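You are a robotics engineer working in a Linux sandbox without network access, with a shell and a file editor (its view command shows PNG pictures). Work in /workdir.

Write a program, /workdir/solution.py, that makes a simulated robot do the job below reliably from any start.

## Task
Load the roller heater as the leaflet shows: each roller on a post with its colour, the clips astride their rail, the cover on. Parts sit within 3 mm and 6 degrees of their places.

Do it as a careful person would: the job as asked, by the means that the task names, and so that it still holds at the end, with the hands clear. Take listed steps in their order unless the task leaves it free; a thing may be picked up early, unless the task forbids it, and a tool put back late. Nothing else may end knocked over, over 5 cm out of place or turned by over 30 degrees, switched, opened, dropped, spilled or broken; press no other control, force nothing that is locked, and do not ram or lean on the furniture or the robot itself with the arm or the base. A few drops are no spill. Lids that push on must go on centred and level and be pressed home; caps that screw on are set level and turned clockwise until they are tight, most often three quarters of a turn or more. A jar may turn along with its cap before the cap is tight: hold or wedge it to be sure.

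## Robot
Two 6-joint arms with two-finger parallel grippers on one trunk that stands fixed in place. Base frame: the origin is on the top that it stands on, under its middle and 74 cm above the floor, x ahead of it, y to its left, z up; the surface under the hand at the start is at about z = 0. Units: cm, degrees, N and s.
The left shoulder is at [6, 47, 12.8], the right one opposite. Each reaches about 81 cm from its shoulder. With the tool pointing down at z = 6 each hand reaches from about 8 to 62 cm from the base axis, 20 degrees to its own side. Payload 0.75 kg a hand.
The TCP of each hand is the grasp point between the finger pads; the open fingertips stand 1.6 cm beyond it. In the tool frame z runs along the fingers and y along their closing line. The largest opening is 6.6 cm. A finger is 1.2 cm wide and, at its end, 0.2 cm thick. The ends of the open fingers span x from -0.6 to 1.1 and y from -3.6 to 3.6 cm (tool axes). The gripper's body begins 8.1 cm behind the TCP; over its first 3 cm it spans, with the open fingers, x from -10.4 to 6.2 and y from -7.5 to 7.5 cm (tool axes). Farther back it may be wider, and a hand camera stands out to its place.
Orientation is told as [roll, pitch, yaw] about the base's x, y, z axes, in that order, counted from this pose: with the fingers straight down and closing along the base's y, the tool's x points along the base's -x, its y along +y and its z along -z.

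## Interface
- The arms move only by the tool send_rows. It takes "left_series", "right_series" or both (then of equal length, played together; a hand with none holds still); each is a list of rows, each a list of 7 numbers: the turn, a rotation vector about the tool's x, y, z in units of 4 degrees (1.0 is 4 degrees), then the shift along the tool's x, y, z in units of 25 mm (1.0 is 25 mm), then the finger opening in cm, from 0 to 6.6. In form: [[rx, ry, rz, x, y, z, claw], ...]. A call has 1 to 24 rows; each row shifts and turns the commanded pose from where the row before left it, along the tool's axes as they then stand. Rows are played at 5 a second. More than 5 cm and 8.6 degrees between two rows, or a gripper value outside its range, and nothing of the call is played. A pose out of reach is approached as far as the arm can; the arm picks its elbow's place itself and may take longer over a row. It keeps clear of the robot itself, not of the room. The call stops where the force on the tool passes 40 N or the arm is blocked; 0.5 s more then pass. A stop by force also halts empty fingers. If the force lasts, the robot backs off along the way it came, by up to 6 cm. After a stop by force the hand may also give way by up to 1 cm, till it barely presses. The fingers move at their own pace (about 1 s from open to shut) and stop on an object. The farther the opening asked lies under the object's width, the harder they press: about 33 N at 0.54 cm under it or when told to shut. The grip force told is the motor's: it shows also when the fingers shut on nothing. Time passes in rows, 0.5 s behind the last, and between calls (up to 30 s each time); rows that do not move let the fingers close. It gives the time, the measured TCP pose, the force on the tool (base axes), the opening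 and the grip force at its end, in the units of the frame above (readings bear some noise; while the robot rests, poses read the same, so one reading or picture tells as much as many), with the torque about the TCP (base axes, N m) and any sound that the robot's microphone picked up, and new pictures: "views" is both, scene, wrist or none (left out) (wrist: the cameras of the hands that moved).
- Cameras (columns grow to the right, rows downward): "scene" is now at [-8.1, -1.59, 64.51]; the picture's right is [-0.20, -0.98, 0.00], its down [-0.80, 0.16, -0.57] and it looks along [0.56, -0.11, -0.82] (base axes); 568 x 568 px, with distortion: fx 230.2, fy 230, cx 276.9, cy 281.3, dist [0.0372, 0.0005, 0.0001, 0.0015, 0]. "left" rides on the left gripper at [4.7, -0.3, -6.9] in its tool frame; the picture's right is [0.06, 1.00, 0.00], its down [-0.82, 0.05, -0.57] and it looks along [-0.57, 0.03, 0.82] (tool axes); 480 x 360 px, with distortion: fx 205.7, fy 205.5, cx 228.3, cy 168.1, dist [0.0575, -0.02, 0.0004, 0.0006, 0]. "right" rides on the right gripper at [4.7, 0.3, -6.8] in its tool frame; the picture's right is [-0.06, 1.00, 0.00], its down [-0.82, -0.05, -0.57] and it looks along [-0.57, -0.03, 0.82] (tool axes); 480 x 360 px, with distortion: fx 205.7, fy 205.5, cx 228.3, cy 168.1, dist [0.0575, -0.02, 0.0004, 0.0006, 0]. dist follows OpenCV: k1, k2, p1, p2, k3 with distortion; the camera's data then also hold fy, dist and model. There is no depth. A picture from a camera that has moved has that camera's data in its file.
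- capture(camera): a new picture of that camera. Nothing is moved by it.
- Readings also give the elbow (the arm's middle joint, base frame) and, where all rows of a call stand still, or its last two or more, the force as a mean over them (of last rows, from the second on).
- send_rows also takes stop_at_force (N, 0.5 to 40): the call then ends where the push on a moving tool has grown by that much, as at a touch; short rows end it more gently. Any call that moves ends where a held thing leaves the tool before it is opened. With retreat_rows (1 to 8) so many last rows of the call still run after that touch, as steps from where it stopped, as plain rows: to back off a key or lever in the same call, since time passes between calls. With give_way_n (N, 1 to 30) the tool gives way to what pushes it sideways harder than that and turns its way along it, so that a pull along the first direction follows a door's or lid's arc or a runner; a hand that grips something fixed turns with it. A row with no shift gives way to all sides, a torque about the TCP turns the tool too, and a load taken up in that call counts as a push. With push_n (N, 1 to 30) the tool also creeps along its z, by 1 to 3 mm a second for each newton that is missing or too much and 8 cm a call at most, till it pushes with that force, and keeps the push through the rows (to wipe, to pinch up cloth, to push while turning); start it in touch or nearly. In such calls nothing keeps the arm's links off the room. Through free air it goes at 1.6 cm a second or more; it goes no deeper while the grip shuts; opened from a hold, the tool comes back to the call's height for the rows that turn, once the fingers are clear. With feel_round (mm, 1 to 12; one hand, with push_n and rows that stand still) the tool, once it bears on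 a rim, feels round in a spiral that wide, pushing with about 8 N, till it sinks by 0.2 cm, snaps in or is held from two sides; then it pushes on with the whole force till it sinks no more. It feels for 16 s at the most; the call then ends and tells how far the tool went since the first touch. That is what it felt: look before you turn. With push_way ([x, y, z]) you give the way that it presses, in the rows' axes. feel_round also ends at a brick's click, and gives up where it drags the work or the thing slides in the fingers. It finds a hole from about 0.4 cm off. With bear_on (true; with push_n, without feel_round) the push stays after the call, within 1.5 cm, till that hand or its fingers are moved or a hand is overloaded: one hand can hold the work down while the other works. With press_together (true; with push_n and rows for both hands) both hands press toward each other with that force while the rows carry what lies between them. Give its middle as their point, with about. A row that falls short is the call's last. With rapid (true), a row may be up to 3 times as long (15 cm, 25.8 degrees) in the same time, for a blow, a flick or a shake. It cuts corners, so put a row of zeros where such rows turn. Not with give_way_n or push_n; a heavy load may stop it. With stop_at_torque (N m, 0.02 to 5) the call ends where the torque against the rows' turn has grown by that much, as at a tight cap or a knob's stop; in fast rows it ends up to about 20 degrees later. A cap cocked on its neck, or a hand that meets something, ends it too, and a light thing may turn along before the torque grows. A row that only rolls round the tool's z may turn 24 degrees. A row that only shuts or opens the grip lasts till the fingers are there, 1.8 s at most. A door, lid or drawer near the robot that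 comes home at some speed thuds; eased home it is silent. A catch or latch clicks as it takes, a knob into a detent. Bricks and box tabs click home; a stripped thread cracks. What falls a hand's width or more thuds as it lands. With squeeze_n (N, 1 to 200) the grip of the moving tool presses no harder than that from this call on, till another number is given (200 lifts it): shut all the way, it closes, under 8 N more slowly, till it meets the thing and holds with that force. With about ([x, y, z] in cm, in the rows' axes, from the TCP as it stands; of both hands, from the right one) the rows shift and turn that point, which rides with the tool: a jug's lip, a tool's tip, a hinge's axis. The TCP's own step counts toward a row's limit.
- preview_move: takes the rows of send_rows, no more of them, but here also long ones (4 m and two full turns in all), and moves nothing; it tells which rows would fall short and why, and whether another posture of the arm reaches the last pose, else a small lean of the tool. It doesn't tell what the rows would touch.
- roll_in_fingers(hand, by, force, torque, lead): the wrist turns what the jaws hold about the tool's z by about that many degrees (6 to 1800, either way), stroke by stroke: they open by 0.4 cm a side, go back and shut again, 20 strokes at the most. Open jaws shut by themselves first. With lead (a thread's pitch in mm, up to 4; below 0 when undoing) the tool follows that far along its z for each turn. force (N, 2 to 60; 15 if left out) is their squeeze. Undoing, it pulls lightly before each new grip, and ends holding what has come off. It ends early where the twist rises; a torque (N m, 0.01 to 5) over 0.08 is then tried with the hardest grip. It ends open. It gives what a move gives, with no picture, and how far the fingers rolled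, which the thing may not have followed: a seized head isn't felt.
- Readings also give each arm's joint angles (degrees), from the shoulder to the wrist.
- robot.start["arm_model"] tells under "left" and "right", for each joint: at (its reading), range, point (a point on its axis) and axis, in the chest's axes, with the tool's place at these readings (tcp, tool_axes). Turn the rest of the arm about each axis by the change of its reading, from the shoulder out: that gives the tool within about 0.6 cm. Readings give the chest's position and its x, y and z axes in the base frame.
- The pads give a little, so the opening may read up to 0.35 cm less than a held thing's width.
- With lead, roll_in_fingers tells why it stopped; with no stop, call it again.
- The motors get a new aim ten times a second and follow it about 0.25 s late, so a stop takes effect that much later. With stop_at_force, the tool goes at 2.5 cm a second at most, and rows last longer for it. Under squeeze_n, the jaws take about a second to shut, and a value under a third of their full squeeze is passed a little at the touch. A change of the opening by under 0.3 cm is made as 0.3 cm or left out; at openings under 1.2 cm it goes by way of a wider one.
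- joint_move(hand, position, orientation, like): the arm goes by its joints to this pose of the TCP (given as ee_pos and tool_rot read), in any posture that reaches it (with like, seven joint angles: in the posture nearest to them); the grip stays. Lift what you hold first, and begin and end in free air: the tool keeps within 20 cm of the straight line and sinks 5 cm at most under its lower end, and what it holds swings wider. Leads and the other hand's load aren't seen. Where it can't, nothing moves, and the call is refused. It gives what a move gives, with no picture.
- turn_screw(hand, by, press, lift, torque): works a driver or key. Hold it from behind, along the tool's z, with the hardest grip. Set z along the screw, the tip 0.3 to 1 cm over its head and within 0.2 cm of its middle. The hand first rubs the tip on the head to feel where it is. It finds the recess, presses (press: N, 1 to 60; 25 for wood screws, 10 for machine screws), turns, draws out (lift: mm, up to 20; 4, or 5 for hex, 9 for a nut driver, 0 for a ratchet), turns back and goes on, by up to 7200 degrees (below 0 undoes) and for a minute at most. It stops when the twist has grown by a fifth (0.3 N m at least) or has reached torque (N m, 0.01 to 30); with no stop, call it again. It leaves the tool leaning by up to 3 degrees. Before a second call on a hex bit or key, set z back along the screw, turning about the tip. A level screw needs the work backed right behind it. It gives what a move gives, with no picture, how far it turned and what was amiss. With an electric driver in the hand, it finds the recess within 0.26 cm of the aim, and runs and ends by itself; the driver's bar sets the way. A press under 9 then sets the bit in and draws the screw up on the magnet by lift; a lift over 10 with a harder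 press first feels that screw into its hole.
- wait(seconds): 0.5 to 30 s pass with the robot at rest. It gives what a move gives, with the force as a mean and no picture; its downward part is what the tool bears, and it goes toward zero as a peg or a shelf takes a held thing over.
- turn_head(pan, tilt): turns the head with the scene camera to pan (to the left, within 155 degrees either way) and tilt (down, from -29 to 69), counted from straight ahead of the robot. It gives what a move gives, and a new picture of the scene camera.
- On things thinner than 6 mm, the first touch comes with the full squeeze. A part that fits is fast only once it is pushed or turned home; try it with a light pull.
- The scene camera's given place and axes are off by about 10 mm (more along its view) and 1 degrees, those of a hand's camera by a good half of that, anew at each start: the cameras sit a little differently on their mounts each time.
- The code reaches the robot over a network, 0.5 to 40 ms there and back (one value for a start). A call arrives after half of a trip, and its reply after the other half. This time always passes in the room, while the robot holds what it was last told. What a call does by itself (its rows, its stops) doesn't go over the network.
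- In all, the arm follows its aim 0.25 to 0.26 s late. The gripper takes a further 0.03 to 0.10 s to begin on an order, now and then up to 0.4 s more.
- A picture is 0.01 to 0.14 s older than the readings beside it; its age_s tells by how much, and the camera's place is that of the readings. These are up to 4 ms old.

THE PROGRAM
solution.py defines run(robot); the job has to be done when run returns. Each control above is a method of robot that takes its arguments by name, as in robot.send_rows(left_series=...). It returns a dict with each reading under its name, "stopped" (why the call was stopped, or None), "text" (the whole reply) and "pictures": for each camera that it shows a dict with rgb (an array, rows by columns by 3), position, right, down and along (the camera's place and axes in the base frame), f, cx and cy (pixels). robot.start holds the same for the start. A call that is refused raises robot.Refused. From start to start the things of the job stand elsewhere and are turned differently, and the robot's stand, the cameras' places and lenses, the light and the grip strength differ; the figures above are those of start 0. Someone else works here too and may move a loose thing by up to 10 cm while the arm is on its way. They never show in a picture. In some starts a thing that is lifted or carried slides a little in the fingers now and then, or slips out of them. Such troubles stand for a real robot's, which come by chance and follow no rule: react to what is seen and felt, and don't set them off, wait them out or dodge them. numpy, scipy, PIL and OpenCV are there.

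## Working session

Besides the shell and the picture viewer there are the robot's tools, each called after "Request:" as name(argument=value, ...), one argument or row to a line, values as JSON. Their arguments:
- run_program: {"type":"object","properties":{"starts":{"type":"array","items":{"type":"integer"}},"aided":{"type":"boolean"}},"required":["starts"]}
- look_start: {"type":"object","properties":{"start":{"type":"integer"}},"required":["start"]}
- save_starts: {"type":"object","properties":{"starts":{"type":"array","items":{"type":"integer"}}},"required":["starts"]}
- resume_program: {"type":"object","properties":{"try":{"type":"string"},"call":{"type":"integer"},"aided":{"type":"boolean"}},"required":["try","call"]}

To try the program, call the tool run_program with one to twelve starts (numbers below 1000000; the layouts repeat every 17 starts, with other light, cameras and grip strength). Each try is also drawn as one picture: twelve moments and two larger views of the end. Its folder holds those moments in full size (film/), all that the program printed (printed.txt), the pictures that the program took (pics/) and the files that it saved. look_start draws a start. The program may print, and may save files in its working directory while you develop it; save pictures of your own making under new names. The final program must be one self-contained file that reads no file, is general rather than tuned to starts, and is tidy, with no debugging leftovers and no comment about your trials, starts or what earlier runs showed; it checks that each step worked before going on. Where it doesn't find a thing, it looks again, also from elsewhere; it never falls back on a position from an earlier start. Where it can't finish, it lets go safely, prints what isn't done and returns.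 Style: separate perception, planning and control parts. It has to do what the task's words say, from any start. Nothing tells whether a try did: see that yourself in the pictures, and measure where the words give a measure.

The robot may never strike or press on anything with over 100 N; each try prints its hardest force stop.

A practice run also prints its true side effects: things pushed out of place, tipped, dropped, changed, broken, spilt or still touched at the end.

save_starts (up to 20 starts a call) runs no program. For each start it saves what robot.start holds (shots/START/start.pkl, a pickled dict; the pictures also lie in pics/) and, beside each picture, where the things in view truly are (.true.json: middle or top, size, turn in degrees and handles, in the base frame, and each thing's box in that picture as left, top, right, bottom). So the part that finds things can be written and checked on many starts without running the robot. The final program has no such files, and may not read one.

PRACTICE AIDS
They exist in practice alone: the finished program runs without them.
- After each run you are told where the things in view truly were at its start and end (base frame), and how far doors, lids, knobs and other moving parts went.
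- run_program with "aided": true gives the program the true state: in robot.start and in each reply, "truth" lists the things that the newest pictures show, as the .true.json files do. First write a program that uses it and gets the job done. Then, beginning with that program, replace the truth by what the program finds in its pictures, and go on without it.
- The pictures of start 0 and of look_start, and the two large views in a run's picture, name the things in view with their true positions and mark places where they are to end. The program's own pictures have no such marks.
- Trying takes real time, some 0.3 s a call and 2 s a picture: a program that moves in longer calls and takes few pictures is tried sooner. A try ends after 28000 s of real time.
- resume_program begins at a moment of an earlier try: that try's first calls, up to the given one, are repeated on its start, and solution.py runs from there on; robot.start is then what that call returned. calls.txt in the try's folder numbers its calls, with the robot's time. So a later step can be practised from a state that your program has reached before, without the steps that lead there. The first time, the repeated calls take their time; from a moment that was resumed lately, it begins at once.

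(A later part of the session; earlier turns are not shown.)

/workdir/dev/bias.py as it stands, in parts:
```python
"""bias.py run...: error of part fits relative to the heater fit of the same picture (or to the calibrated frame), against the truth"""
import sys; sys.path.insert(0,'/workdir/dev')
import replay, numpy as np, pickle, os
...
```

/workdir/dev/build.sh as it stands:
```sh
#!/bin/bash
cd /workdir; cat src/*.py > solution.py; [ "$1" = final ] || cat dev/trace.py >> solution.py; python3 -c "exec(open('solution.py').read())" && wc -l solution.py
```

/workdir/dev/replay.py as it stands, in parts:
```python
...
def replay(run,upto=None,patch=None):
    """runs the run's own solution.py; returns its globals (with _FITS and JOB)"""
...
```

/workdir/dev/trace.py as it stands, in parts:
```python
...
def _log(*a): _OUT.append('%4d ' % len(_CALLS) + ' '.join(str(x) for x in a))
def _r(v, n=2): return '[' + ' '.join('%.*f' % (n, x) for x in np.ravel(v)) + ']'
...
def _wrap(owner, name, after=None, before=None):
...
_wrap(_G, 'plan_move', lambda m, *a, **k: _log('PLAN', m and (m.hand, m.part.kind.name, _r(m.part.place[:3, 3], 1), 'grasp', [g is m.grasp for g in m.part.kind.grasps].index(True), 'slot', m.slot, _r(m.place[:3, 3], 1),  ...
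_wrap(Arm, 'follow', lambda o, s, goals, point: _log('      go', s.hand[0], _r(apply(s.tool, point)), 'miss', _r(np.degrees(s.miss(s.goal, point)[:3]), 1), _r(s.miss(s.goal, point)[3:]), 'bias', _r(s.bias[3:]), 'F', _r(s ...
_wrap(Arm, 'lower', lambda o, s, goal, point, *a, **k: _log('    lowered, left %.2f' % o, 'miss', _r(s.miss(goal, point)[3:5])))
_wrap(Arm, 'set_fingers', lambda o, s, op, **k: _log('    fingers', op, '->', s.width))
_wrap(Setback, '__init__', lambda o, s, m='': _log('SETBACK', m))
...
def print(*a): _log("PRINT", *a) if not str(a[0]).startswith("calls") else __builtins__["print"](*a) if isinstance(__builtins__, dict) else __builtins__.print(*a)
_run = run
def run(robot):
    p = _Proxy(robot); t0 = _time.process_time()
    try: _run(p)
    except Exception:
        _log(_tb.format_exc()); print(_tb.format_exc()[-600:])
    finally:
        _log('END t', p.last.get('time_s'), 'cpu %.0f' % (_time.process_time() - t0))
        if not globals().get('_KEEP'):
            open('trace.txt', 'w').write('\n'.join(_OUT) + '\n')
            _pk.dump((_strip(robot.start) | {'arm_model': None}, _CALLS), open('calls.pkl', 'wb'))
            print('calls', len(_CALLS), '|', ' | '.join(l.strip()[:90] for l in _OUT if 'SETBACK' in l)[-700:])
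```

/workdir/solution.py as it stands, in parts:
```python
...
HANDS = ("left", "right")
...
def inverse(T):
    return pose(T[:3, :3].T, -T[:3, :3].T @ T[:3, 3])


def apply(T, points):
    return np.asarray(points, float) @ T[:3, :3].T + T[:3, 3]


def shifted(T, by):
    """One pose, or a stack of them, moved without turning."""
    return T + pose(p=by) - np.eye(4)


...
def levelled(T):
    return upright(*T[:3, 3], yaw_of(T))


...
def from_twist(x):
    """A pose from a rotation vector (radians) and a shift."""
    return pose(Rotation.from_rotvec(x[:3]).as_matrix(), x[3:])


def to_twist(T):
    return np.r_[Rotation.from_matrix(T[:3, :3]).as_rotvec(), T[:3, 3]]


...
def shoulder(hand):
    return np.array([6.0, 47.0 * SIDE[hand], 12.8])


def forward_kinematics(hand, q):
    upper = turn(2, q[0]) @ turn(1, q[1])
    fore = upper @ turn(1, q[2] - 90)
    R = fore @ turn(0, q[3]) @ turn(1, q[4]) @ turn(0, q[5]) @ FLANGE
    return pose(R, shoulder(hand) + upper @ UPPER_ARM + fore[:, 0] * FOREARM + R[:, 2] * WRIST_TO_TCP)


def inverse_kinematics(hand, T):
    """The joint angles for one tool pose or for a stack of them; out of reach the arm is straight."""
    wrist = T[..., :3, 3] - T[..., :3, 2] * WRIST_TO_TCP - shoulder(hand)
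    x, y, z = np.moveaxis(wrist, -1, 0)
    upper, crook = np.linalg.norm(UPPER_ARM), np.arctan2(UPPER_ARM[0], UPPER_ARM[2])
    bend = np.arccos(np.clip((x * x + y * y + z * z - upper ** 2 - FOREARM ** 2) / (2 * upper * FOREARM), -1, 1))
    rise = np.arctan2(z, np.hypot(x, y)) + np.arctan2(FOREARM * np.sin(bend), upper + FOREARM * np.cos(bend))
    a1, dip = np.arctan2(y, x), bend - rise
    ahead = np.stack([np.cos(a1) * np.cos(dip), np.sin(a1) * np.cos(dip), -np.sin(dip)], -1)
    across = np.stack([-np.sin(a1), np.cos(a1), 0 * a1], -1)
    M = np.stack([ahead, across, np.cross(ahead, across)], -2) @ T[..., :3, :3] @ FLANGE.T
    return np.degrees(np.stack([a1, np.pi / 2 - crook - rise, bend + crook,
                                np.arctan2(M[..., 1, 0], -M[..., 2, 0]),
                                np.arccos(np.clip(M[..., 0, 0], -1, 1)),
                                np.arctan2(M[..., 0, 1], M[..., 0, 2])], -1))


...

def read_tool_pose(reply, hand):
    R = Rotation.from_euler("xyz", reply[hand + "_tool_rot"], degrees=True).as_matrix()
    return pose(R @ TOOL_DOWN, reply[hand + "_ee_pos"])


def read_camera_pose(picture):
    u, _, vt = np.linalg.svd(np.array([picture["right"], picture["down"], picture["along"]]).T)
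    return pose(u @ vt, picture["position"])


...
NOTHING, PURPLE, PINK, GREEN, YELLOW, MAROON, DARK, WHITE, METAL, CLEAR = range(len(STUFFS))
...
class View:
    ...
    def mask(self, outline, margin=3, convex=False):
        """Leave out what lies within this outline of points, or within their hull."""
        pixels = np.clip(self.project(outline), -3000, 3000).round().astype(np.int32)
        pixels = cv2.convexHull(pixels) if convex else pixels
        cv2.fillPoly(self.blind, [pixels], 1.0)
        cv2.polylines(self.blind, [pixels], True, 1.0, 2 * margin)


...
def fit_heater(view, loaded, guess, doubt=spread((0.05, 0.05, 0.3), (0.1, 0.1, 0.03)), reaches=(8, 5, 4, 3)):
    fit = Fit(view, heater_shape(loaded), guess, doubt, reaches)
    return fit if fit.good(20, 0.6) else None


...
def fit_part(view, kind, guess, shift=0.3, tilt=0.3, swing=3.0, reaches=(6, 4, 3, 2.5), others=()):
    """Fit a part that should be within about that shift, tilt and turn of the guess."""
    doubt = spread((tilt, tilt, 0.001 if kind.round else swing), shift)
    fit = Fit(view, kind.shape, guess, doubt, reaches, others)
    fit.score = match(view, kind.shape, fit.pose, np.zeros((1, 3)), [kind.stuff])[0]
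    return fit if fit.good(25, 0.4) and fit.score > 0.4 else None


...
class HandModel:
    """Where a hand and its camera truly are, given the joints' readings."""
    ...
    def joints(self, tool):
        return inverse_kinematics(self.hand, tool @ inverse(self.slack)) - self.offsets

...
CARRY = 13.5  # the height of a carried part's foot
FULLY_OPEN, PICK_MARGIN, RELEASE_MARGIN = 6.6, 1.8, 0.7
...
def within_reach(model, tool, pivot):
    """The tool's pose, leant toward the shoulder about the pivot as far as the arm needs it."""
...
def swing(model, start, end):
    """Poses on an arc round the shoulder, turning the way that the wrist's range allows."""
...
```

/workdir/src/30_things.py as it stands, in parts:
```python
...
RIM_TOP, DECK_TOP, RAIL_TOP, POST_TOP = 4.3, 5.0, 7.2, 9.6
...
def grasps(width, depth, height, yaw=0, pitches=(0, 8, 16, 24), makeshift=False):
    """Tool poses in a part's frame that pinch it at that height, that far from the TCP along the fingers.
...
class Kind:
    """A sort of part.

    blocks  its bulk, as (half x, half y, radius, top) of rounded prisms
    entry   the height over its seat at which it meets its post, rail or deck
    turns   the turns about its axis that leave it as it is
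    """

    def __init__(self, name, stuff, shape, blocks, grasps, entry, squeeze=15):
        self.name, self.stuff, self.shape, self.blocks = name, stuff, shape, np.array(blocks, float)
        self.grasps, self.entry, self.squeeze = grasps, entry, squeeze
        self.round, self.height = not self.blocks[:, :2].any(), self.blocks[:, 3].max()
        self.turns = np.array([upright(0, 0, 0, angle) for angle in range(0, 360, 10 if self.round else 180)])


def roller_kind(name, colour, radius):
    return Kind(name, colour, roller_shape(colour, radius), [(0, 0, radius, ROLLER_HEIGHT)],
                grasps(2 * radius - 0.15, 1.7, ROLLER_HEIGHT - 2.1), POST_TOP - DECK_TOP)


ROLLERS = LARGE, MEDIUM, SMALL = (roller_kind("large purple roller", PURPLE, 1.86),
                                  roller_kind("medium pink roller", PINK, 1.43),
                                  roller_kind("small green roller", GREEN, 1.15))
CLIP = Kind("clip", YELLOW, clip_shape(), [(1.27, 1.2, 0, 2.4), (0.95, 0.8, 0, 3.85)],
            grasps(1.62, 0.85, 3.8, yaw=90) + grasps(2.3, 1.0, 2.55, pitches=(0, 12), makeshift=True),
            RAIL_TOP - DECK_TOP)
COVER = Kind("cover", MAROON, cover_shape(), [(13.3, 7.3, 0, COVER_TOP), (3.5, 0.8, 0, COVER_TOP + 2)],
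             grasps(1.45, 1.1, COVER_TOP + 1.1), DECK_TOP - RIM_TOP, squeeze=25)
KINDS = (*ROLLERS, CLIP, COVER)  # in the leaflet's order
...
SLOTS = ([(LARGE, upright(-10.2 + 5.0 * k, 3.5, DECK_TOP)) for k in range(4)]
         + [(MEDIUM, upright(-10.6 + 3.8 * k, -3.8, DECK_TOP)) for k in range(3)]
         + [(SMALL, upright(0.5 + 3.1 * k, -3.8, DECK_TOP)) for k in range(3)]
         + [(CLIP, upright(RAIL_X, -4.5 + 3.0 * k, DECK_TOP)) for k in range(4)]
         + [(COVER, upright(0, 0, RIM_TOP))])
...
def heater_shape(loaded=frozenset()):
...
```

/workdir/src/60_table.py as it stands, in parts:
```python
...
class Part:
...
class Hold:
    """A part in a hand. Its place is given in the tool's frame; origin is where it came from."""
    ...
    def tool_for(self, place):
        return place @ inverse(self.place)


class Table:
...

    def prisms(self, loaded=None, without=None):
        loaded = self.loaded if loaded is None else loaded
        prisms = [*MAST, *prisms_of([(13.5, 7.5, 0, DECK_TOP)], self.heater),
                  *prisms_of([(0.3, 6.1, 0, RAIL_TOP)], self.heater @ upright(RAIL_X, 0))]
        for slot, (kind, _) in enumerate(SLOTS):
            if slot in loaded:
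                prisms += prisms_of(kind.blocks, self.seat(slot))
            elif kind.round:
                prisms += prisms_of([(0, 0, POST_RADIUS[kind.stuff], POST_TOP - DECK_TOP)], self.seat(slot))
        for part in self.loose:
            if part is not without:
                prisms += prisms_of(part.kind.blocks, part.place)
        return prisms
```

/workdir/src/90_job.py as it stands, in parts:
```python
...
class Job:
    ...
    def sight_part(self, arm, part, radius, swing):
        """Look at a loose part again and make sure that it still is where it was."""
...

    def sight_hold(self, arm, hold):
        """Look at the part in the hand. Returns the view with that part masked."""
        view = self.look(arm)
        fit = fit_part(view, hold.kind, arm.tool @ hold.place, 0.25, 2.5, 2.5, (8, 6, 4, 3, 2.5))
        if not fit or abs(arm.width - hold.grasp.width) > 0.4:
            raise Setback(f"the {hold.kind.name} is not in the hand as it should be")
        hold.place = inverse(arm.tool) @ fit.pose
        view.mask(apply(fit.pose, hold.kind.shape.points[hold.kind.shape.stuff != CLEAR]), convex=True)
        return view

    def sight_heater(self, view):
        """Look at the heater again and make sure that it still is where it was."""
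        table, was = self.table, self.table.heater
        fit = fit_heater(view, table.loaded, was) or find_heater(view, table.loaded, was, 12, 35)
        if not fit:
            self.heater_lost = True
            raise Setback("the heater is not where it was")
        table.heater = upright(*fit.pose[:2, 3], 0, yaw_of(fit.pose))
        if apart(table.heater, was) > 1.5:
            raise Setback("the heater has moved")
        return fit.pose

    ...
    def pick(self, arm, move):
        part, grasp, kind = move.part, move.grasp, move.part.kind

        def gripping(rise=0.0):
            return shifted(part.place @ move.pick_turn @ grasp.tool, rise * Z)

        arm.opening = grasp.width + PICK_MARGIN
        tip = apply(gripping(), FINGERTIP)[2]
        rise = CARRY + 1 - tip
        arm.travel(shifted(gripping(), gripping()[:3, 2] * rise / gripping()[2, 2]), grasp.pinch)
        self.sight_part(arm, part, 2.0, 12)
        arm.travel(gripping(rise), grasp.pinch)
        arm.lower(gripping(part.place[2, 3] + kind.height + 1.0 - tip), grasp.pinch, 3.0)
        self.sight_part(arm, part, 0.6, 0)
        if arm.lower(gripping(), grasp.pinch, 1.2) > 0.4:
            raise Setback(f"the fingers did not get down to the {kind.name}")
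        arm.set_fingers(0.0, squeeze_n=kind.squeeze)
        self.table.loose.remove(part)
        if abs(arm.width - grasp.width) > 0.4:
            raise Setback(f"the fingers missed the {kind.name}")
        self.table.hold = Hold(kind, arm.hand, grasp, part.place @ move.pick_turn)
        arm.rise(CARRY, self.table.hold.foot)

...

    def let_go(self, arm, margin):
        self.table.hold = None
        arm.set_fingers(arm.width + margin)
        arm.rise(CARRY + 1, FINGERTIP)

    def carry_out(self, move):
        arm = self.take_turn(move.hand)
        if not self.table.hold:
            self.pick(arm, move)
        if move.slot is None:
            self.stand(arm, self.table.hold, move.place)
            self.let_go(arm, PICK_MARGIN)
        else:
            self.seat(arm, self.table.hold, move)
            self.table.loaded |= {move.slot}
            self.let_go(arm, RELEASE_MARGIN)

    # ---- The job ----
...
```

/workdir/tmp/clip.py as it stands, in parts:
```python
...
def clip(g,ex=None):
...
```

```bash
cd /workdir && cp -r src tmp/src_v1 && cat > src/80_arm.py <<'EOF'
# =============================================================================
# Control
# =============================================================================

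FIRM = 26.0  # the hardest push, in newtons


class Setback(Exception):
    """A step did not work; the job takes stock before it goes on."""


def rows_between(start, end, opening):
    change = to_twist(inverse(start) @ end)
    count = int(max(np.degrees(np.linalg.norm(change[:3])) / 8.2, np.linalg.norm(change[3:]) / 4.5)) + 1
    poses = [from_twist(change * k / count) for k in range(count + 1)]
    steps = [to_twist(inverse(a) @ b) for a, b in zip(poses, poses[1:])]
    return [np.r_[np.degrees(step[:3]) / 4, step[3:] / 2.5, opening].tolist() for step in steps]


class Arm:
    """Brings one hand to true poses, learning on the way by how much each joint trails its command.

    The bias is learnt in free air. What a joint trails beyond it in contact is strain: that builds
    up to a push in the shoulder, and fades in the other joints, so that they follow a guide.
    """

    GAIN = np.array([0.7, 1.0, 0.7, 0.7, 0.7, 0.7])
    STRAIN_KEPT = np.array([0.6, 1.0, 0.5, 0.6, 0.4, 0.4])

    def __init__(self, robot, hand):
        self.robot, self.hand, self.opening = robot, hand, FULLY_OPEN
        reading = read_tool_pose(robot.start, hand)
        self.model = HandModel(hand, inverse(reading) @ read_camera_pose(robot.start["pictures"][hand]))
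        self.read(robot.start)
        self.goal, self.heading, self.bias, self.strain = self.tool, np.zeros(6), np.zeros(6), np.zeros(6)
        self.command = forward_kinematics(hand, self.q + self.trail())
        self.drags, self.loads = [5.0], [0.0]

    @property
    def tool(self):
        return self.model.tool(self.q)

    @property
    def load(self):
        """What bears the hand up, beyond the friction that the readings show on the way down."""
        return self.force[2] - np.median(self.drags[-9:])

    def read(self, reply):
        self.q = inverse_kinematics(self.hand, read_tool_pose(reply, self.hand))
        self.width, self.force = reply[self.hand + "_gripper_width"], np.array(reply[self.hand + "_wrist_force"])

    def trail(self):
        """By how much the joints trail through weight and friction."""
        reach = np.linalg.norm(self.goal[:2, 3] - shoulder(self.hand)[:2])
        sag, friction = [0, -0.025 * reach, -0.6, 0, 0, 0], [0.12, 0.4 + 0.013 * reach, 0.55, 0.1, 0.27, 0.12]
        return sag + self.heading * friction

    def play(self, commands, **options):
        """Send commanded poses as rows."""
        rows = []
        for command in commands:
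            rows += rows_between(self.command, command, self.opening)
            self.command = command
        for first in range(0, len(rows), 24):
            reply = self.robot.send_rows(**{self.hand + "_series": rows[first:first + 24]}, **options)
            self.read(reply)
            if reply["stopped"] or "out of reach" in reply["text"]:
                self.resume_from(reply)
        astray = to_twist(inverse(self.command) @ read_tool_pose(reply, self.hand))
        if np.linalg.norm(astray[:3]) > np.radians(12) or np.linalg.norm(astray[3:]) > 7:
            self.resume_from(reply)
        return reply

    def resume_from(self, reply):
        self.command, self.goal = read_tool_pose(reply, self.hand), self.tool
        self.bias, self.strain = np.zeros(6), np.zeros(6)
        raise Setback(f"the {self.hand} arm stopped short: {reply['stopped'] or 'out of reach'}")

    def follow(self, goals, point):
        """Move through true poses, leaning about that point of the tool where reach is short. Returns the lag."""
        commands, wanted = [], self.model.joints(self.goal)
        for goal in goals:
            self.goal = within_reach(self.model, goal, apply(goal, point))
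            last, wanted = wanted, self.model.joints(self.goal)
            self.heading = np.clip(self.heading + 6 * (wanted - last), -1, 1)
            commands.append(forward_kinematics(self.hand, wanted + self.trail() + self.bias + self.strain))
        self.play(commands)
        return self.GAIN * (wanted - self.q)

    def miss(self, goal, point):
        """The shift that would bring that point of the tool to where the goal has it."""
        return apply(goal, point) - apply(self.tool, point)

    def travel(self, goal, point=np.zeros(3)):
        """Swing over to a pose that is clear of everything."""
        self.bias = np.zeros(6)
        poses = swing(self.model, self.goal, within_reach(self.model, goal, apply(goal, point)))
        self.bias = 0.5 * self.follow(poses, point)

    def lower(self, goal, point):
        """Come down on the goal through free air. Tells whether the hand got there."""
        for _ in range(16):
            height = -self.miss(goal, point)[2]
            if height < 0.15:
                return True
            step = min(height, max(0.7, 0.55 * (height - 0.5)))
            self.bias = self.bias + self.follow([shifted(goal, (height - step) * Z)], point)
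            self.drags.append(self.force[2])
            if self.load > 6:
                break
        return False

    def press(self, goal, point, force):
        """Go down toward the goal along a guide, until it takes that force. Returns the height left."""
        for _ in range(25):
            height = -self.miss(goal, point)[2]
            if height < 0.12 or self.loads[-1] > force or np.linalg.norm(self.force) > 34:
                break
            step = min(height, np.interp(self.loads[-1], (0, 16), (0.75, 0.35)))
            self.strain = self.STRAIN_KEPT * self.strain + self.follow([shifted(goal, (height - step) * Z)], point)
            self.loads.append(self.load)
        return -self.miss(goal, point)[2]

    def relax(self):
        """Stop pressing, and stay where the hand has got to."""
        self.goal, self.strain, self.loads = self.tool, np.zeros(6), [0.0]
        self.follow([self.goal], np.zeros(3))

    def rise(self, height, point=np.zeros(3)):
        """Go straight up until that point of the tool is at the height."""
        start = self.goal
        for _ in range(3):
            low = apply(self.tool, point)[2]
            if low > height - 0.5:
                return
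            heights = np.linspace(low, height, int((height - low) / 1.2) + 2)[1:] - apply(start, point)[2]
            self.bias = self.bias + self.follow([shifted(start, rise * Z) for rise in heights], point)

    def set_fingers(self, opening, **options):
        self.opening = min(opening, FULLY_OPEN)
        self.play([self.command] * 2, **options)

    def picture(self):
        return self.play([self.command], views="wrist")["pictures"][self.hand]

    def look(self):
        picture = self.picture()
        return self.model.view(picture, self.q, self.width)


EOF
python3 - <<'EOF'
import re
p='/workdir/src/90_job.py'; s=open(p).read()
a=s.index("    def sight_hold(self"); b=s.index("    def sight_heater(self")
s=s[:a]+'''    def sight_hold(self, arm, hold):
        """Look at the part in the hand. Returns the view with that part masked."""
        view = self.look(arm)
        fit = fit_part(view, hold.kind, arm.tool @ hold.place, 0.25, 2.5, 2.5, (8, 6, 4, 3, 2.5), self.table.blinds())
        if not fit or abs(arm.width - hold.grasp.width) > 0.4:
            raise Setback(f"the {hold.kind.name} is not in the hand as it should be")
        hold.place = inverse(arm.tool) @ fit.pose
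        view.mask(apply(fit.pose, hold.kind.shape.points[hold.kind.shape.stuff != CLEAR]), convex=True)
        return view

'''+s[b:]
a=s.index("        arm.lower(gripping(part.place"); b=s.index("    def let_go(self")
s=s[:a]+'''        arm.lower(gripping(part.place[2, 3] + kind.height + 1.0 - tip), grasp.pinch)
        self.sight_part(arm, part, 0.6, 0)
        if not arm.lower(gripping(), grasp.pinch):
            raise Setback(f"the fingers did not get down to the {kind.name}")
        arm.set_fingers(0.0, squeeze_n=kind.squeeze)
        self.table.loose.remove(part)
        if abs(arm.width - grasp.width) > 0.4:
            raise Setback(f"the fingers missed the {kind.name}")
        self.table.hold = Hold(kind, arm.hand, grasp, part.place @ move.pick_turn)
        arm.rise(CARRY, self.table.hold.foot)

    def aim(self, arm, hold, place):
        """Look at the held part and at the heater. Returns the tool's pose with the part in that place."""
        heater = self.sight_heater(self.sight_hold(arm, hold))
        return hold.tool_for(heater @ place)

    def enter(self, arm, hold, place):
        """Bring the held part onto its post, rail or deck. Returns the tool's pose with the part home."""
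        kind = hold.kind
        arm.travel(shifted(hold.tool_for(self.table.heater @ place), (CARRY - place[2, 3]) * Z), hold.foot)
        for _ in range(4):
            arm.lower(shifted(self.aim(arm, hold, place), (kind.entry + 1.0) * Z), hold.foot)
            home = self.aim(arm, hold, place)
            if np.linalg.norm(arm.miss(home, hold.foot)[:2]) < 0.3:
                for height in (0.55, 0.25):
                    arm.lower(shifted(home, (kind.entry + height) * Z), hold.foot)
                if arm.press(shifted(home, max(kind.entry - 0.9, 0.1) * Z), hold.foot, kind.resistance) < 0.35:
                    return home
                arm.relax()
            arm.rise(place[2, 3] + kind.entry + 3, hold.foot)
        raise Setback(f"the {kind.name} does not go into its place")

    def seat(self, arm, hold, place):
        """Press the held part home: until it takes clearly more force than it took to slide."""
        home = self.enter(arm, hold, place)
        for extra in (6, FIRM):
            arm.press(shifted(home, 0.35 * Z), hold.foot, FIRM)
            arm.press(shifted(home, -0.8 * Z), hold.foot, min(max(arm.loads) + extra, FIRM))
            arm.relax()
            try:
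                home = self.aim(arm, hold, place)
            except Setback:
                self.heater_lost = False
            if arm.miss(home, hold.foot)[2] > -0.25:
                return

    def stand(self, arm, hold, place):
        arm.travel(shifted(hold.tool_for(place), (CARRY - place[2, 3]) * Z), hold.foot)
        self.sight_hold(arm, hold)
        arm.lower(shifted(hold.tool_for(place), 0.6 * Z), hold.foot)
        arm.press(shifted(hold.tool_for(place), -0.6 * Z), hold.foot, 3)
        arm.relax()
        self.table.loose.append(Part(hold.kind, levelled(arm.tool @ hold.place)))

    def check_seated(self, arm, slot):
        view, (kind, place) = self.look(arm), SLOTS[slot]
        heater = fit_heater(view, self.table.loaded, self.table.heater)
        fit_part(view, kind, (heater.pose if heater else self.table.heater) @ place, 0.15, 1.5, 2,
                 others=[(heater_shape(self.table.loaded - {slot}), self.table.heater)])

'''+s[b:]
s=s.replace('''            self.seat(arm, self.table.hold, move)
            self.table.loaded |= {move.slot}
            self.let_go(arm, RELEASE_MARGIN)
''','''            self.seat(arm, self.table.hold, move.place)
            self.table.loaded |= {move.slot}
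            self.let_go(arm, RELEASE_MARGIN)
            self.check_seated(arm, move.slot)
''')
open(p,'w').write(s)
p='/workdir/src/60_table.py'; s=open(p).read()
s=s.replace('''    def prisms(self, loaded''','''    def blinds(self):
        """What may hide a part that is near the heater."""
        return [(heater_shape(self.loaded), self.heater)]

    def prisms(self, loaded''')
open(p,'w').write(s)
p='/workdir/src/30_things.py'; s=open(p).read()
s=s.replace('''    entry   the height over its seat at which it meets its post, rail or deck
''','''    entry   the height over its seat at which it meets its post, rail or deck
    resistance  the force that it may take to get past that height
''')
s=s.replace("grasps, entry, squeeze=15):","grasps, entry, resistance=7, squeeze=28):").replace("self.grasps, self.entry, self.squeeze = grasps, entry, squeeze","self.grasps, self.entry, self.resistance, self.squeeze = grasps, entry, resistance, squeeze")
s=s.replace("            RAIL_TOP - DECK_TOP)\nCOVER","            RAIL_TOP - DECK_TOP, resistance=26)\nCOVER").replace(", squeeze=25)",")")
s=s.replace("PURPLE, 1.86","PURPLE, 1.85").replace("PINK, 1.43","PINK, 1.415").replace("GREEN, 1.15","GREEN, 1.125").replace("2 * radius - 0.15","2 * radius - 0.17")
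open(p,'w').write(s)
p='/workdir/dev/trace.py'; s=open(p).read()
a=s.index("_wrap(Arm, 'follow'"); b=s.index("_wrap(Arm, 'set_fingers'")
s=s[:a]+'''_wrap(Arm, 'follow', lambda o, s, goals, point: _log('      go', s.hand[0], _r(apply(s.tool, point)), 'miss', _r(np.degrees(to_twist(s.goal @ inverse(s.tool))[:3]), 1), _r(s.miss(s.goal, point)), 'b2 %.1f' % s.bias[1], 'st', _r(s.strain[:5], 1) if s.strain.any() else '', 'F', _r(s.force, 0), 'w', s.width))
_wrap(Arm, 'lower', lambda o, s, goal, point, *a, **k: _log('    lowered', o, 'miss', _r(s.miss(goal, point))))
_wrap(Arm, 'press', lambda o, s, goal, point, f: _log('    pressed to %.0f N, left %.2f' % (f, o), 'miss', _r(s.miss(goal, point)[:2]), 'load %.0f' % s.loads[-1]))
'''+s[b:]
s=s.replace("_run = run\n",'''def _restore(job):
    import base64, zlib
    st = _pk.loads(zlib.decompress(base64.b64decode(_STATE)))
    for h, a in job.arms.items():
        for k, v in st[h].items(): setattr(a, k, v)
        for k, v in st[h + 'm'].items(): setattr(a.model, k, v)
    t = job.table; t.heater, t.loaded, t.bare = st['heater'], st['loaded'], st['bare']
    t.loose = [Part(KINDS[k], p, d) for k, p, d in st['loose']]
    if st['hold']:
        k, h, g, o, p = st['hold']; t.hold = Hold(KINDS[k], h, KINDS[k].grasps[g], o); t.hold.place = p
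    job.out, job.calibrated = st['out'], True
    HandModel.fit_mount = lambda *a: True
def _prestart(robot):
    if '_STATE' in _G:
        robot.start = dict(robot.start); robot.start['pictures'] = {h: dict(right=X, down=Y, along=Z, position=0 * X) for h in HANDS}
        _wrap(Job, '__init__', lambda o, s, *a: _restore(s))
_run = run
''').replace("t0 = _time.process_time()\n","t0 = _time.process_time(); _prestart(p)\n")
open(p,'w').write(s)
EOF
cat > dev/mkresume.py <<'EOF'
"""mkresume.py run call: build a solution.py that carries the job's state at the last step boundary up to that call"""
import sys,os,pickle,base64,zlib,copy; sys.path.insert(0,'/workdir/dev')
import replay, numpy as np
run,upto=sys.argv[1],int(sys.argv[2]); f=f'/workdir/tmp/state_{run}_{upto}.pkl'
if not os.path.exists(f):
    S={}
    def patch(G):
        def snap(job,*a):
            t=job.table; K=G['KINDS']; st=dict(k=len(G['_CALLS']),heater=t.heater,loaded=t.loaded,bare=t.bare,out=job.out,loose=[(K.index(p.kind),p.place,p.doubt) for p in t.loose],
                hold=t.hold and (K.index(t.hold.kind),t.hold.hand,[g is t.hold.grasp for g in t.hold.kind.grasps].index(True),t.hold.origin,t.hold.place))
            for h,a in job.arms.items():
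                st[h]={k:getattr(a,k) for k in('command','goal','heading','opening')}; st[h+'m']={k:v for k,v in vars(a.model).items()}
                if not hasattr(a,'strain'):
                    T=G['read_tool_pose'](a.robot.start,h); st[h]['command']=G['forward_kinematics'](h,G['inverse_kinematics'](h,T)+[0,-1,-.6,0,0,0])@G['inverse'](T)@a.command
            S['s']=copy.deepcopy(st)
        G['_wrap'](G['Job'],'advance',before=snap)
    replay.replay(run,upto,patch); pickle.dump(S['s'],open(f,'wb'))
st=pickle.load(open(f,'rb')); os.system('/workdir/dev/build.sh')
open('/workdir/solution.py','a').write('_STATE = %r\n'%base64.b64encode(zlib.compress(pickle.dumps(st))).decode()); print('resume at call',st['k'],'loaded',sorted(st['loaded']))
EOF
python3 dev/mkresume.py 012_start7 388
```

```text
1567 solution.py
resume at call 388 loaded [0, 1, 2, 3, 4, 5, 6, 7]
```

Request:
resume_program(
  try="012_start7",
  call=388,
  aided=true,
)

```text
start 7: the program ran to its end; ended at 741 s after 285 calls; force stops 0; side effects: roller cover is still touched; picture: runs/013_start7/film.png
truly, at the start (base frame, cm): roller heater middle [27.7, 0.2, 4.8], turned -84.0 degrees; large roller middle [48.0, 21.5, 3.7], turned -150.0 degrees; large roller middle [35.0, 27.0, 3.7], turned 174.0 degrees; large roller middle [28.7, 29.4, 3.7], turned -159.0 degrees; large roller middle [26.3, 36.5, 3.7], turned -90.0 degrees; medium roller middle [47.4, 29.0, 3.7], turned -157.0 degrees; medium roller middle [35.8, 37.0, 3.7], turned -90.0 degrees; medium roller middle [26.3, 21.0, 3.7], turned -90.0 degrees; small roller middle [41.5, 35.3, 3.7], turned -111.0 degrees; small roller middle [47.2, 37.6, 3.7], turned -49.0 degrees; small roller middle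 [35.1, 20.5, 3.7], turned 86.0 degrees; roller clip middle [23.7, -21.7, 2.5], turned 87.0 degrees; roller clip middle [29.9, -29.6, 2.5], turned 167.0 degrees; roller clip middle [26.8, -35.5, 2.5], turned -90.0 degrees; roller clip middle [26.8, -41.5, 2.5], turned -90.0 degrees; clear roller cover middle [43.4, -32.5, 5.7], turned -90.0 degrees
truly, at the end (base frame, cm): roller heater middle [27.7, 0.4, 4.8], turned -84.0 degrees; large roller middle [31.6, -4.0, 8.1], turned 145.0 degrees; large roller middle [31.1, 0.9, 8.1], turned 170.0 degrees; large roller middle [30.6, 5.9, 8.1], turned -142.0 degrees; large roller middle [30.1, 10.9, 8.1], turned -114.0 degrees; medium roller middle [22.8, 10.6, 8.1], turned 130.0 degrees; medium roller middle [23.5, 3.0, 8.1], turned 154.0 degrees; medium roller middle [23.1, 6.8, 8.1], turned -116.0 degrees; small roller middle [23.9, -0.5, 8.1], turned 172.0 degrees; small roller middle [24.2, -3.6, 8.1], turned -124.0 degrees; small roller middle [24.5, -6.7, 8.1], turned 50.0 degrees; roller clip middle [33.2, -9.5, 7.0], turned 96.0 degrees; roller clip middle [30.3, -9.8, 7.0], turned 96.0 degrees; roller clip middle [27.3, -10.1, 6.9], turned -85.0 degrees; roller clip middle [24.2, -10.4, 7.0], turned -85.0 degrees; clear roller cover middle [23.3, -44.9, 21.3], turned 180.0 degrees
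calls 285 | 33 SETBACK the small green roller is not in the hand as it should be | 78 SETBACK the small green roller is not in the hand as it should be | 263 SETBACK the heater is not where it was | 270 SETBACK the heater is not where it was | 277 SETBACK the heater is not where it was | 284 SETBACK the heater is not where it was
```

```bash
cd /workdir; cat > dev/t.sh <<'EOF'
#!/bin/bash
# t.sh run from to
awk -v a=${2:-0} -v b=${3:-99999} '$1>=a && $1<=b' /workdir/runs/$1/trace.txt | sed 's/  */ /g; s/ sd \[.*//; s/-0\.0\([] ]\)/0\1/g; s/ 0\.\([0-9]\)/ .\1/g; s/\[0\./[./g; s/-0\./-./g' | cut -c1-150
EOF
chmod +x dev/t.sh; dev/t.sh 013_start7 12 122
```

```text
 12 go l [46.78 37.83 4.97] miss [-.3 -.1 -.2] [-.05 -.06 .01] b2 .1 st F [2 -0 5] w 3.86
 13 go l [46.72 37.65 4.68] miss [.1 .0 .4] [.01 .12 .02] b2 -.1 st F [2 -1 5] w 3.86
 13 lowered True miss [.01 .12 .02]
 14 fingers .0 -> 2.15
 15 go l [46.91 37.62 13.53] miss [.2 .3 .3] [-.18 .15 -.03] b2 -.1 st F [0 0 -8] w 2.15
 15 SEAT
 16 go l [23.82 -3.54 13.46] miss [-.2 -.6 -.5] [.01 -.02 .04] b2 .0 st F [-6 17 -7] w 2.15
 17 fit small green roller 79/91 s0.92 at [23.81 -3.54 13.53] yaw -83.4 tilt .7 d [.6 .4 .0][-.04 .07 .04]
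 17 fit heater 155/178 s0.00 at [27.17 .47 .00] yaw -83.8 tilt .1 d [.0 .0 -.1][-.03 -.04 .00]
 18 go l [23.76 -3.44 11.71] miss [-.8 -.3 .2] [.02 -.09 .48] b2 -.2 st F [6 -17 4] w 2.15
 19 go l [23.76 -3.45 10.41] miss [-.6 -.3 0] [.02 -.07 .60] b2 -.8 st F [7 -17 3] w 2.15
 19 lowered True miss [.02 -.07 .19]
 20 fit small green roller 75/85 s0.97 at [23.74 -3.42 10.38] yaw -83.8 tilt .7 d [0 0 .0][-.01 -.00 .01]
 20 fit heater 95/109 s0.00 at [27.18 .42 -.01] yaw -83.7 tilt .0 d [0 .0 .1][.05 -.00 -.01]
 21 go l [23.72 -3.62 9.82] miss [-.1 -.4 -.1] [.08 .04 .32] b2 -1.4 st F [5 -11 3] w 2.15
 21 lowered True miss [.08 .04 .32]
 21 lowered True miss [.08 .04 .02]
 22 go l [23.80 -3.60 8.98] miss [.1 -.1 -.2] [-.00 .02 .09] b2 -1.6 st F [6 -15 2] w 2.15
 23 go l [23.79 -3.57 8.66] miss [.2 .0 -.1] [.00 -.01 .03] b2 -1.6 st [0 .0 -.1 .1 .2] F [5 -12 2] w 2.15
 23 pressed to 7 N, left -.03 miss [.00 -.01] load -2
 24 go l [23.83 -3.60 8.29] miss [.3 .3 .1] [-.04 .02 -.38] b2 -1.6 st [0 .2 -.3 .1 .4] F [4 -9 4] w 2.15
 25 go l [23.77 -3.62 8.06] miss [.4 .1 .1] [.02 .04 -.52] b2 -1.6 st [.0 .6 -.1 -.1 .1] F [3 -6 5] w 2.15
 26 go l [23.78 -3.60 7.76] miss [.5 .1 0] [.01 .02 -.42] b2 -1.6 st [.0 1.0 .0 .0 -.1] F [2 -4 5] w 2.15
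 27 go l [23.80 -3.60 7.14] miss [.3 .1 -.1] [-.01 .02 -.11] b2 -1.6 st [0 1.6 -.1 .1 .1] F [2 -4 6] w 2.15
 28 go l [23.83 -3.54 6.37] miss [-.1 .1 .1] [-.03 -.04 .07] b2 -1.6 st [0 1.9 -.3 .0 .3] F [-1 4 3] w 2.15
 29 go l [23.83 -3.58 5.58] miss [.0 .2 .0] [-.03 .00 .03] b2 -1.6 st [0 1.8 -.2 0 .1] F [3 -4 8] w 2.15
 30 go l [23.83 -3.59 5.09] miss [-.2 .1 -.1] [-.03 .01 .25] b2 -1.6 st [.0 1.8 -.1 -.1 .1] F [0 -1 4] w 2.15
 30 pressed to 26 N, left -.25 miss [-.03 .01] load -0
 31 go l [23.84 -3.77 4.88] miss [.3 .2 -.2] [-.04 .19 -.53] b2 -1.6 st [.1 1.6 -.1 -.3 .2] F [4 -8 16] w 2.13
 31 pressed to 10 N, left .69 miss [-.04 .19] load 12
 32 go l [23.79 -3.55 10.64] miss [0 .1 .1] [.01 -.01 -.01] b2 -1.6 st F [-0 -1 -1] w 2.13
 33 fit small green roller NONE
 33 SETBACK the small green roller is not in the hand as it should be
 34 fingers 2.83 -> 2.83
 35 go l [23.76 -3.75 15.77] miss [1.0 .4 .3] [.05 -.02 -1.27] b2 -1.6 st F [-0 0 -7] w 2.83
 35 CHECK_SEATED
 36 fit heater 136/145 s0.00 at [27.18 .44 -.02] yaw -83.7 tilt .1 d [0 .1 .0][-.03 .00 -.02]
 36 fit small green roller 58/59 s0.58 at [23.75 -3.67 4.96] yaw -83.7 tilt .5 d [-.1 -.6 0][.10 -.06 -.01]
 36 PLAN ('left', 'small green roller', '[34.9 20.4 .1]', 'grasp', 2, 'slot', 9, '[6.7 -3.8 5.0]', 'cost .6')
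 36 PICK
 37 go l [32.32 22.21 14.47] miss [-.3 -.2 -.1] [.25 .13 .08] b2 .0 st F [7 -9 2] w 3.83
 38 find small green roller 95/110 s0.95 at [34.81 20.45 .28] yaw .0 tilt .1 d [.1 -.1 0][-.06 .02 .23]
 39 go l [34.52 20.43 14.91] miss [-.2 -.1 -.2] [.29 .02 -.13] b2 .0 st F [-8 6 -5] w 3.83
 40 go l [34.66 20.59 11.40] miss [-.5 -.4 -.2] [.14 -.13 -.14] b2 .1 st F [1 -2 6] w 3.83
 41 go l [34.80 20.54 9.59] miss [-.2 -.2 -.2] [.01 -.09 .08] b2 .2 st F [0 -1 7] w 3.83
 42 go l [34.81 20.50 8.70] miss [.1 .1 -.2] [-.00 -.05 .16] b2 .1 st F [1 -3 5] w 3.83
 43 go l [34.87 20.49 7.91] miss [.1 .1 -.2] [-.06 -.04 .09] b2 .1 st F [2 -2 5] w 3.83
 43 lowered True miss [-.06 -.04 -.15]
 44 find small green roller 100/112 s0.92 at [34.69 20.55 .57] yaw .0 tilt .2 d [0 -.2 .0][-.11 .10 .29]
 45 go l [34.72 20.59 6.43] miss [-.2 0 .3] [-.02 -.04 -.05] b2 .1 st F [2 -1 6] w 3.83
 46 go l [34.60 20.62 5.76] miss [.0 -.1 .2] [.10 -.08 -.03] b2 .1 st F [0 -1 5] w 3.83
 47 go l [34.75 20.49 5.07] miss [.0 -.1 .1] [-.05 .05 -.01] b2 .3 st F [1 -1 6] w 3.83
 48 go l [34.67 20.53 4.61] miss [.0 -.2 .0] [.02 .02 .07] b2 .2 st F [1 -2 6] w 3.83
 48 lowered True miss [.02 .02 .07]
 49 fingers .0 -> 2.15
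 50 go l [34.79 20.42 13.48] miss [.1 .3 -.2] [-.10 .13 .02] b2 .1 st F [1 -0 -8] w 2.15
 50 SEAT
 51 go l [23.98 -6.46 13.37] miss [-.2 -.5 -.4] [.16 -.20 .13] b2 .0 st F [-8 20 -8] w 2.15
 52 fit small green roller 84/91 s0.98 at [23.89 -6.59 13.64] yaw -83.5 tilt 1.0 d [-.2 .4 .0][-.02 .00 .22]
 52 fit heater 140/178 s0.00 at [27.15 .48 .02] yaw -83.7 tilt .1 d [.1 .1 .0][-.07 -.02 .02]
 53 go l [23.98 -6.57 11.76] miss [-.7 -.5 0] [.12 -.04 .48] b2 .1 st F [9 -22 5] w 2.15
 54 go l [23.99 -6.63 11.20] miss [.1 -.1 .2] [.11 .03 -.14] b2 -.6 st F [8 -22 5] w 2.15
 55 go l [24.03 -6.69 10.83] miss [.3 .1 .3] [.07 .09 -.23] b2 -.5 st F [7 -20 4] w 2.15
 56 go l [24.11 -6.63 10.70] miss [.2 .2 0] [-.01 .03 -.10] b2 -.3 st F [8 -20 3] w 2.15
 56 lowered True miss [-.01 .03 -.10]
 57 fit small green roller 83/91 s0.98 at [24.12 -6.63 10.70] yaw -83.6 tilt .3 d [.0 0 .0][.01 .00 -.00]
 57 fit heater 128/152 s0.00 at [27.17 .50 .03] yaw -83.6 tilt .2 d [.2 .1 .0][-.01 .02 .03]
 58 go l [24.21 -6.63 10.41] miss [.3 .3 -.1] [-.08 .04 -.25] b2 -.1 st F [2 -8 -0] w 2.15
 59 go l [24.21 -6.61 10.41] miss [.2 .3 -.1] [-.08 .02 -.25] b2 .2 st F [5 -14 4] w 2.15
 60 go l [24.06 -6.55 10.36] miss [.1 -.1 0] [.07 -.04 -.20] b2 .5 st F [-2 4 -3] w 2.15
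 61 go l [24.07 -6.54 10.37] miss [.1 -.1 0] [.06 -.05 -.21] b2 .8 st F [-2 4 -2] w 2.15
 62 go l [24.10 -6.62 10.39] miss [.3 0 0] [.03 .03 -.23] b2 1.1 st F [2 -8 4] w 2.15
 63 go l [24.10 -6.63 10.38] miss [.3 .1 -.1] [.03 .04 -.22] b2 1.4 st F [-3 8 -2] w 2.15
 64 go l [24.20 -6.51 10.28] miss [.0 .2 0] [-.08 -.08 -.12] b2 1.7 st F [-6 16 -6] w 2.15
 64 lowered True miss [-.08 -.08 -.12]
 65 go l [24.20 -6.49 9.92] miss [-.4 .1 -.1] [-.08 -.10 -.06] b2 1.9 st F [-4 8 -0] w 2.15
 65 lowered True miss [-.08 -.10 -.06]
 66 go l [24.17 -6.71 9.14] miss [.0 .0 .2] [-.05 .12 .03] b2 1.8 st F [3 -4 6] w 2.15
 67 go l [24.11 -6.67 8.26] miss [0 -.1 .3] [.01 .08 .45] b2 1.8 st [0 -.3 .3 .1 -.1] F [2 -6 5] w 2.15
 67 pressed to 7 N, left -.45 miss [.01 .08] load 5
 68 go l [24.12 -6.53 7.10] miss [-.5 -.4 .1] [.01 -.05 .55] b2 1.8 st [0 -.6 -.1 .1 .3] F [2 -4 8] w 2.15
 69 go l [24.17 -6.61 6.30] miss [-.2 -.3 -.1] [-.04 .02 .26] b2 1.8 st [-.1 -1.2 .1 .3 .0] F [3 -6 8] w 2.13
 70 go l [24.16 -6.69 5.53] miss [.1 .0 .1] [-.03 .10 .22] b2 1.8 st [-.1 -1.7 .3 .3 -.1] F [4 -8 7] w 2.13
 71 go l [24.16 -6.72 5.30] miss [.2 .0 .2] [-.03 .13 .06] b2 1.8 st [-.1 -2.0 .1 .2 .2] F [4 -9 7] w 2.13
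 71 pressed to 26 N, left -.06 miss [-.03 .13] load 8
 72 go l [24.18 -6.74 5.04] miss [.3 .1 .0] [-.05 .15 -.31] b2 1.8 st [-.1 -2.2 .2 .2 .2] F [4 -8 7] w 2.13
 73 go l [24.19 -6.79 4.87] miss [.5 .1 .0] [-.06 .20 -.39] b2 1.8 st [-.1 -2.1 .4 .1 .0] F [5 -9 12] w 2.13
 74 go l [24.22 -6.86 4.86] miss [.8 .2 .1] [-.09 .27 -.41] b2 1.8 st [0 -1.9 .4 .1 .0] F [1 -1 8] w 2.13
 75 go l [24.22 -6.86 4.86] miss [.8 .2 .1] [-.09 .27 -.54] b2 1.8 st [-.1 -1.5 .2 .2 .3] F [-0 2 9] w 2.13
 76 go l [24.22 -6.86 4.85] miss [.8 .2 .1] [-.09 .27 -.51] b2 1.8 st [-.1 -1.2 .3 .2 .3] F [4 -7 17] w 2.13
 76 pressed to 14 N, left .64 miss [-.09 .27] load 18
 77 go l [24.13 -6.57 10.43] miss [.0 .0 .0] [.00 .00 .00] b2 1.8 st F [-6 21 13] w 2.13
 78 fit small green roller NONE
 78 SETBACK the small green roller is not in the hand as it should be
 79 fingers 2.83 -> 2.83
 80 go l [24.13 -7.05 13.56] miss [-.7 -.6 .1] [.04 .25 .94] b2 1.8 st F [-2 8 -7] w 2.83
 81 go l [24.24 -7.02 13.83] miss [-.7 -.2 .0] [-.07 .22 .67] b2 .4 st F [4 -11 -1] w 2.83
 82 go l [24.16 -6.93 15.01] miss [.5 0 .0] [.01 .13 -.51] b2 -.9 st F [6 -18 3] w 2.83
 82 CHECK_SEATED
 83 fit heater 147/170 s0.00 at [27.18 .50 .08] yaw -83.7 tilt .1 d [.1 .1 -.1][.01 .01 .08]
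 83 fit small green roller 61/62 s0.60 at [24.15 -6.71 4.90] yaw -83.7 tilt .2 d [-.1 .1 0][.12 .00 -.15]
 83 PLAN ('right', 'clip', '[26.8 -41.5 -.1]', 'grasp', 1, 'slot', 10, '[10.4 -4.5 5.0]', 'cost 2.1')
 83 PARK
 85 go l [23.83 44.86 26.27] miss [-.4 -.1 .2] [.17 .14 -.27] b2 .0 st F [8 -2 5] w 2.83
 85 PICK
 86 go r [25.21 -41.43 15.85] miss [.2 0 .3] [-.02 -.01 -.45] b2 .0 st F [0 -1 5] w 3.41
 87 find clip 126/156 s0.88 at [26.89 -41.53 .01] yaw -88.1 tilt .1 d [.0 .1 2.5][.07 .06 .13]
 88 go r [26.80 -41.46 15.93] miss [.1 .0 .1] [.09 -.07 -.41] b2 .0 st F [-8 -0 -4] w 3.41
 89 go r [26.89 -41.50 10.85] miss [-.1 .1 .1] [.01 -.03 -.17] b2 .1 st F [0 1 5] w 3.41
 90 go r [26.83 -41.68 8.39] miss [.1 .1 -.2] [.07 .15 -.00] b2 .4 st F [-0 1 6] w 3.41
 91 go r [26.80 -41.67 7.20] miss [.2 -.3 -.1] [.09 .14 .09] b2 .7 st F [-1 1 6] w 3.41
 92 go r [26.92 -41.53 6.45] miss [.1 .1 .5] [-.03 .00 .06] b2 .6 st F [1 -1 6] w 3.41
 93 go r [26.90 -41.52 5.83] miss [.1 0 .3] [-.01 -.01 .05] b2 .4 st F [0 1 6] w 3.41
 93 lowered True miss [-.01 -.01 .05]
 94 find clip 100/139 s0.91 at [26.71 -41.53 .43] yaw -89.8 tilt .2 d [.1 -.1 -1.7][-.01 -.19 .42]
 95 go r [26.74 -41.53 5.18] miss [.1 -.1 -.4] [-.03 .01 -.12] b2 .3 st F [1 -1 6] w 3.41
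 96 go r [26.68 -41.51 4.52] miss [.0 -.1 -.4] [.03 -.01 -.04] b2 .4 st F [2 -1 6] w 3.41
 97 go r [26.67 -41.51 4.21] miss [.0 -.2 .1] [.04 -.02 .02] b2 .4 st F [0 -1 6] w 3.41
 97 lowered True miss [.04 -.02 .02]
 98 fingers .0 -> 1.66
 99 go r [26.85 -41.40 13.55] miss [-.2 .5 .2] [-.14 -.13 -.05] b2 .3 st F [2 1 -7] w 1.66
 99 SEAT
 100 go r [23.74 -10.22 13.64] miss [-.1 -.1 0] [.12 -.11 -.14] b2 .0 st F [-4 -11 -6] w 1.66
 101 fit clip 77/97 s0.93 at [23.76 -10.21 13.94] yaw -83.7 tilt .0 d [.1 .0 -.1][.00 .03 .30]
 101 fit heater 182/195 s0.00 at [27.25 .38 .02] yaw -83.7 tilt .2 d [.2 .0 -.1][.13 .07 .02]
 102 go r [23.68 -10.49 11.13] miss [.2 -.2 -.3] [.22 .04 -.08] b2 0 st F [-1 2 5] w 1.66
 103 go r [23.83 -10.41 9.87] miss [.0 -.1 -.3] [.08 -.05 -.07] b2 .0 st F [-0 2 6] w 1.66
 104 go r [23.92 -10.53 9.06] miss [-.1 .1 -.2] [-.02 .08 .11] b2 .0 st F [1 1 5] w 1.66
 105 go r [23.98 -10.53 8.43] miss [0 .0 .2] [-.08 .07 -.07] b2 .2 st F [0 1 5] w 1.66
 106 go r [23.99 -10.47 8.13] miss [.1 -.1 .2] [-.09 .01 .08] b2 .3 st F [1 1 5] w 1.66
 106 lowered True miss [-.09 .01 .08]
 107 fit clip 79/98 s0.88 at [23.97 -10.46 8.14] yaw -83.5 tilt .3 d [.2 .3 .5][-.01 -.02 .04]
 107 fit heater 127/150 s0.00 at [27.20 .35 .01] yaw -83.7 tilt .0 d [.0 .0 0][.02 -.05 .01]
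 108 go r [23.95 -10.48 7.73] miss [.1 .1 .2] [-.08 .00 .02] b2 .1 st F [1 2 4] w 1.66
 108 lowered True miss [-.08 .00 .02]
 109 go r [23.85 -10.56 7.42] miss [.0 .1 .1] [.01 .08 .03] b2 0 st F [2 2 4] w 1.66
 109 lowered True miss [.01 .08 .03]
 110 go r [23.94 -10.35 6.91] miss [-.3 .1 .0] [-.08 -.13 -.24] b2 .1 st F [1 1 8] w 1.65
 111 go r [23.98 -10.25 6.66] miss [-.7 .4 -.2] [-.11 -.23 -.36] b2 .1 st [.0 .1 .2 0 -.1] F [1 0 11] w 1.64
 112 go r [23.96 -10.32 6.41] miss [-.4 .3 .3] [-.10 -.16 -.10] b2 .1 st [.0 .5 .2 .0 .2] F [2 1 12] w 1.64
 112 pressed to 26 N, left .10 miss [-.10 -.16] load 7
 113 go r [23.94 -10.41 6.00] miss [-.3 .3 .2] [-.08 -.08 -.17] b2 .1 st [0 .6 .1 .1 .3] F [1 3 12] w 1.61
 114 go r [23.89 -10.45 5.46] miss [0 .0 .1] [-.03 -.03 -.02] b2 .1 st [0 .8 .1 .2 .2] F [1 2 13] w 1.61
 114 pressed to 26 N, left .10 miss [-.03 -.03] load 8
 115 go r [23.94 -10.43 4.89] miss [.1 -.1 0] [-.08 -.05 .01] b2 .1 st [0 .8 .1 .2 .1] F [-1 -0 18] w 1.62
 116 go r [23.96 -10.41 4.88] miss [0 .1 0] [-.09 -.07 -.41] b2 .1 st [.0 .6 .3 .1 -.1] F [1 2 22] w 1.62
 116 pressed to 14 N, left .68 miss [-.09 -.07] load 18
 117 go r [24.13 -10.38 9.22] miss [0 .1 0] [-.01 -.00 -.00] b2 .1 st F [-4 -6 4] w 1.62
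 118 fit clip 65/80 s0.79 at [23.75 -10.41 5.07] yaw -83.1 tilt 2.9 d [-3.0 .7 .6][-.02 -.23 .19]
 118 fit heater 100/131 s0.00 at [27.22 .37 .05] yaw -83.8 tilt .2 d [.1 .1 0][-.01 .02 .05]
 119 fingers 2.3200000000000003 -> 2.29
 120 go r [24.05 -10.36 14.53] miss [.0 0 .1] [.01 -.04 -.03] b2 .1 st F [0 0 -7] w 2.33
 120 CHECK_SEATED
 121 fit heater 234/263 s0.00 at [27.24 .45 .02] yaw -83.8 tilt .2 d [.2 .1 .0][-.08 .02 .02]
 121 fit clip 109/131 s0.86 at [23.76 -10.40 5.10] yaw -84.4 tilt 2.6 d [-2.8 0 -.6][.00 -.12 .10]
 121 PLAN ('right', 'clip', '[26.7 -35.4 .1]', 'grasp', 0, 'slot', 11, '[10.4 -1.5 5.0]', 'cost 1.4')
 121 PICK
 122 go r [26.52 -35.35 15.59] miss [.3 .1 -.1] [.20 -.02 -.19] b2 .0 st F [8 6 2] w 3.43
```

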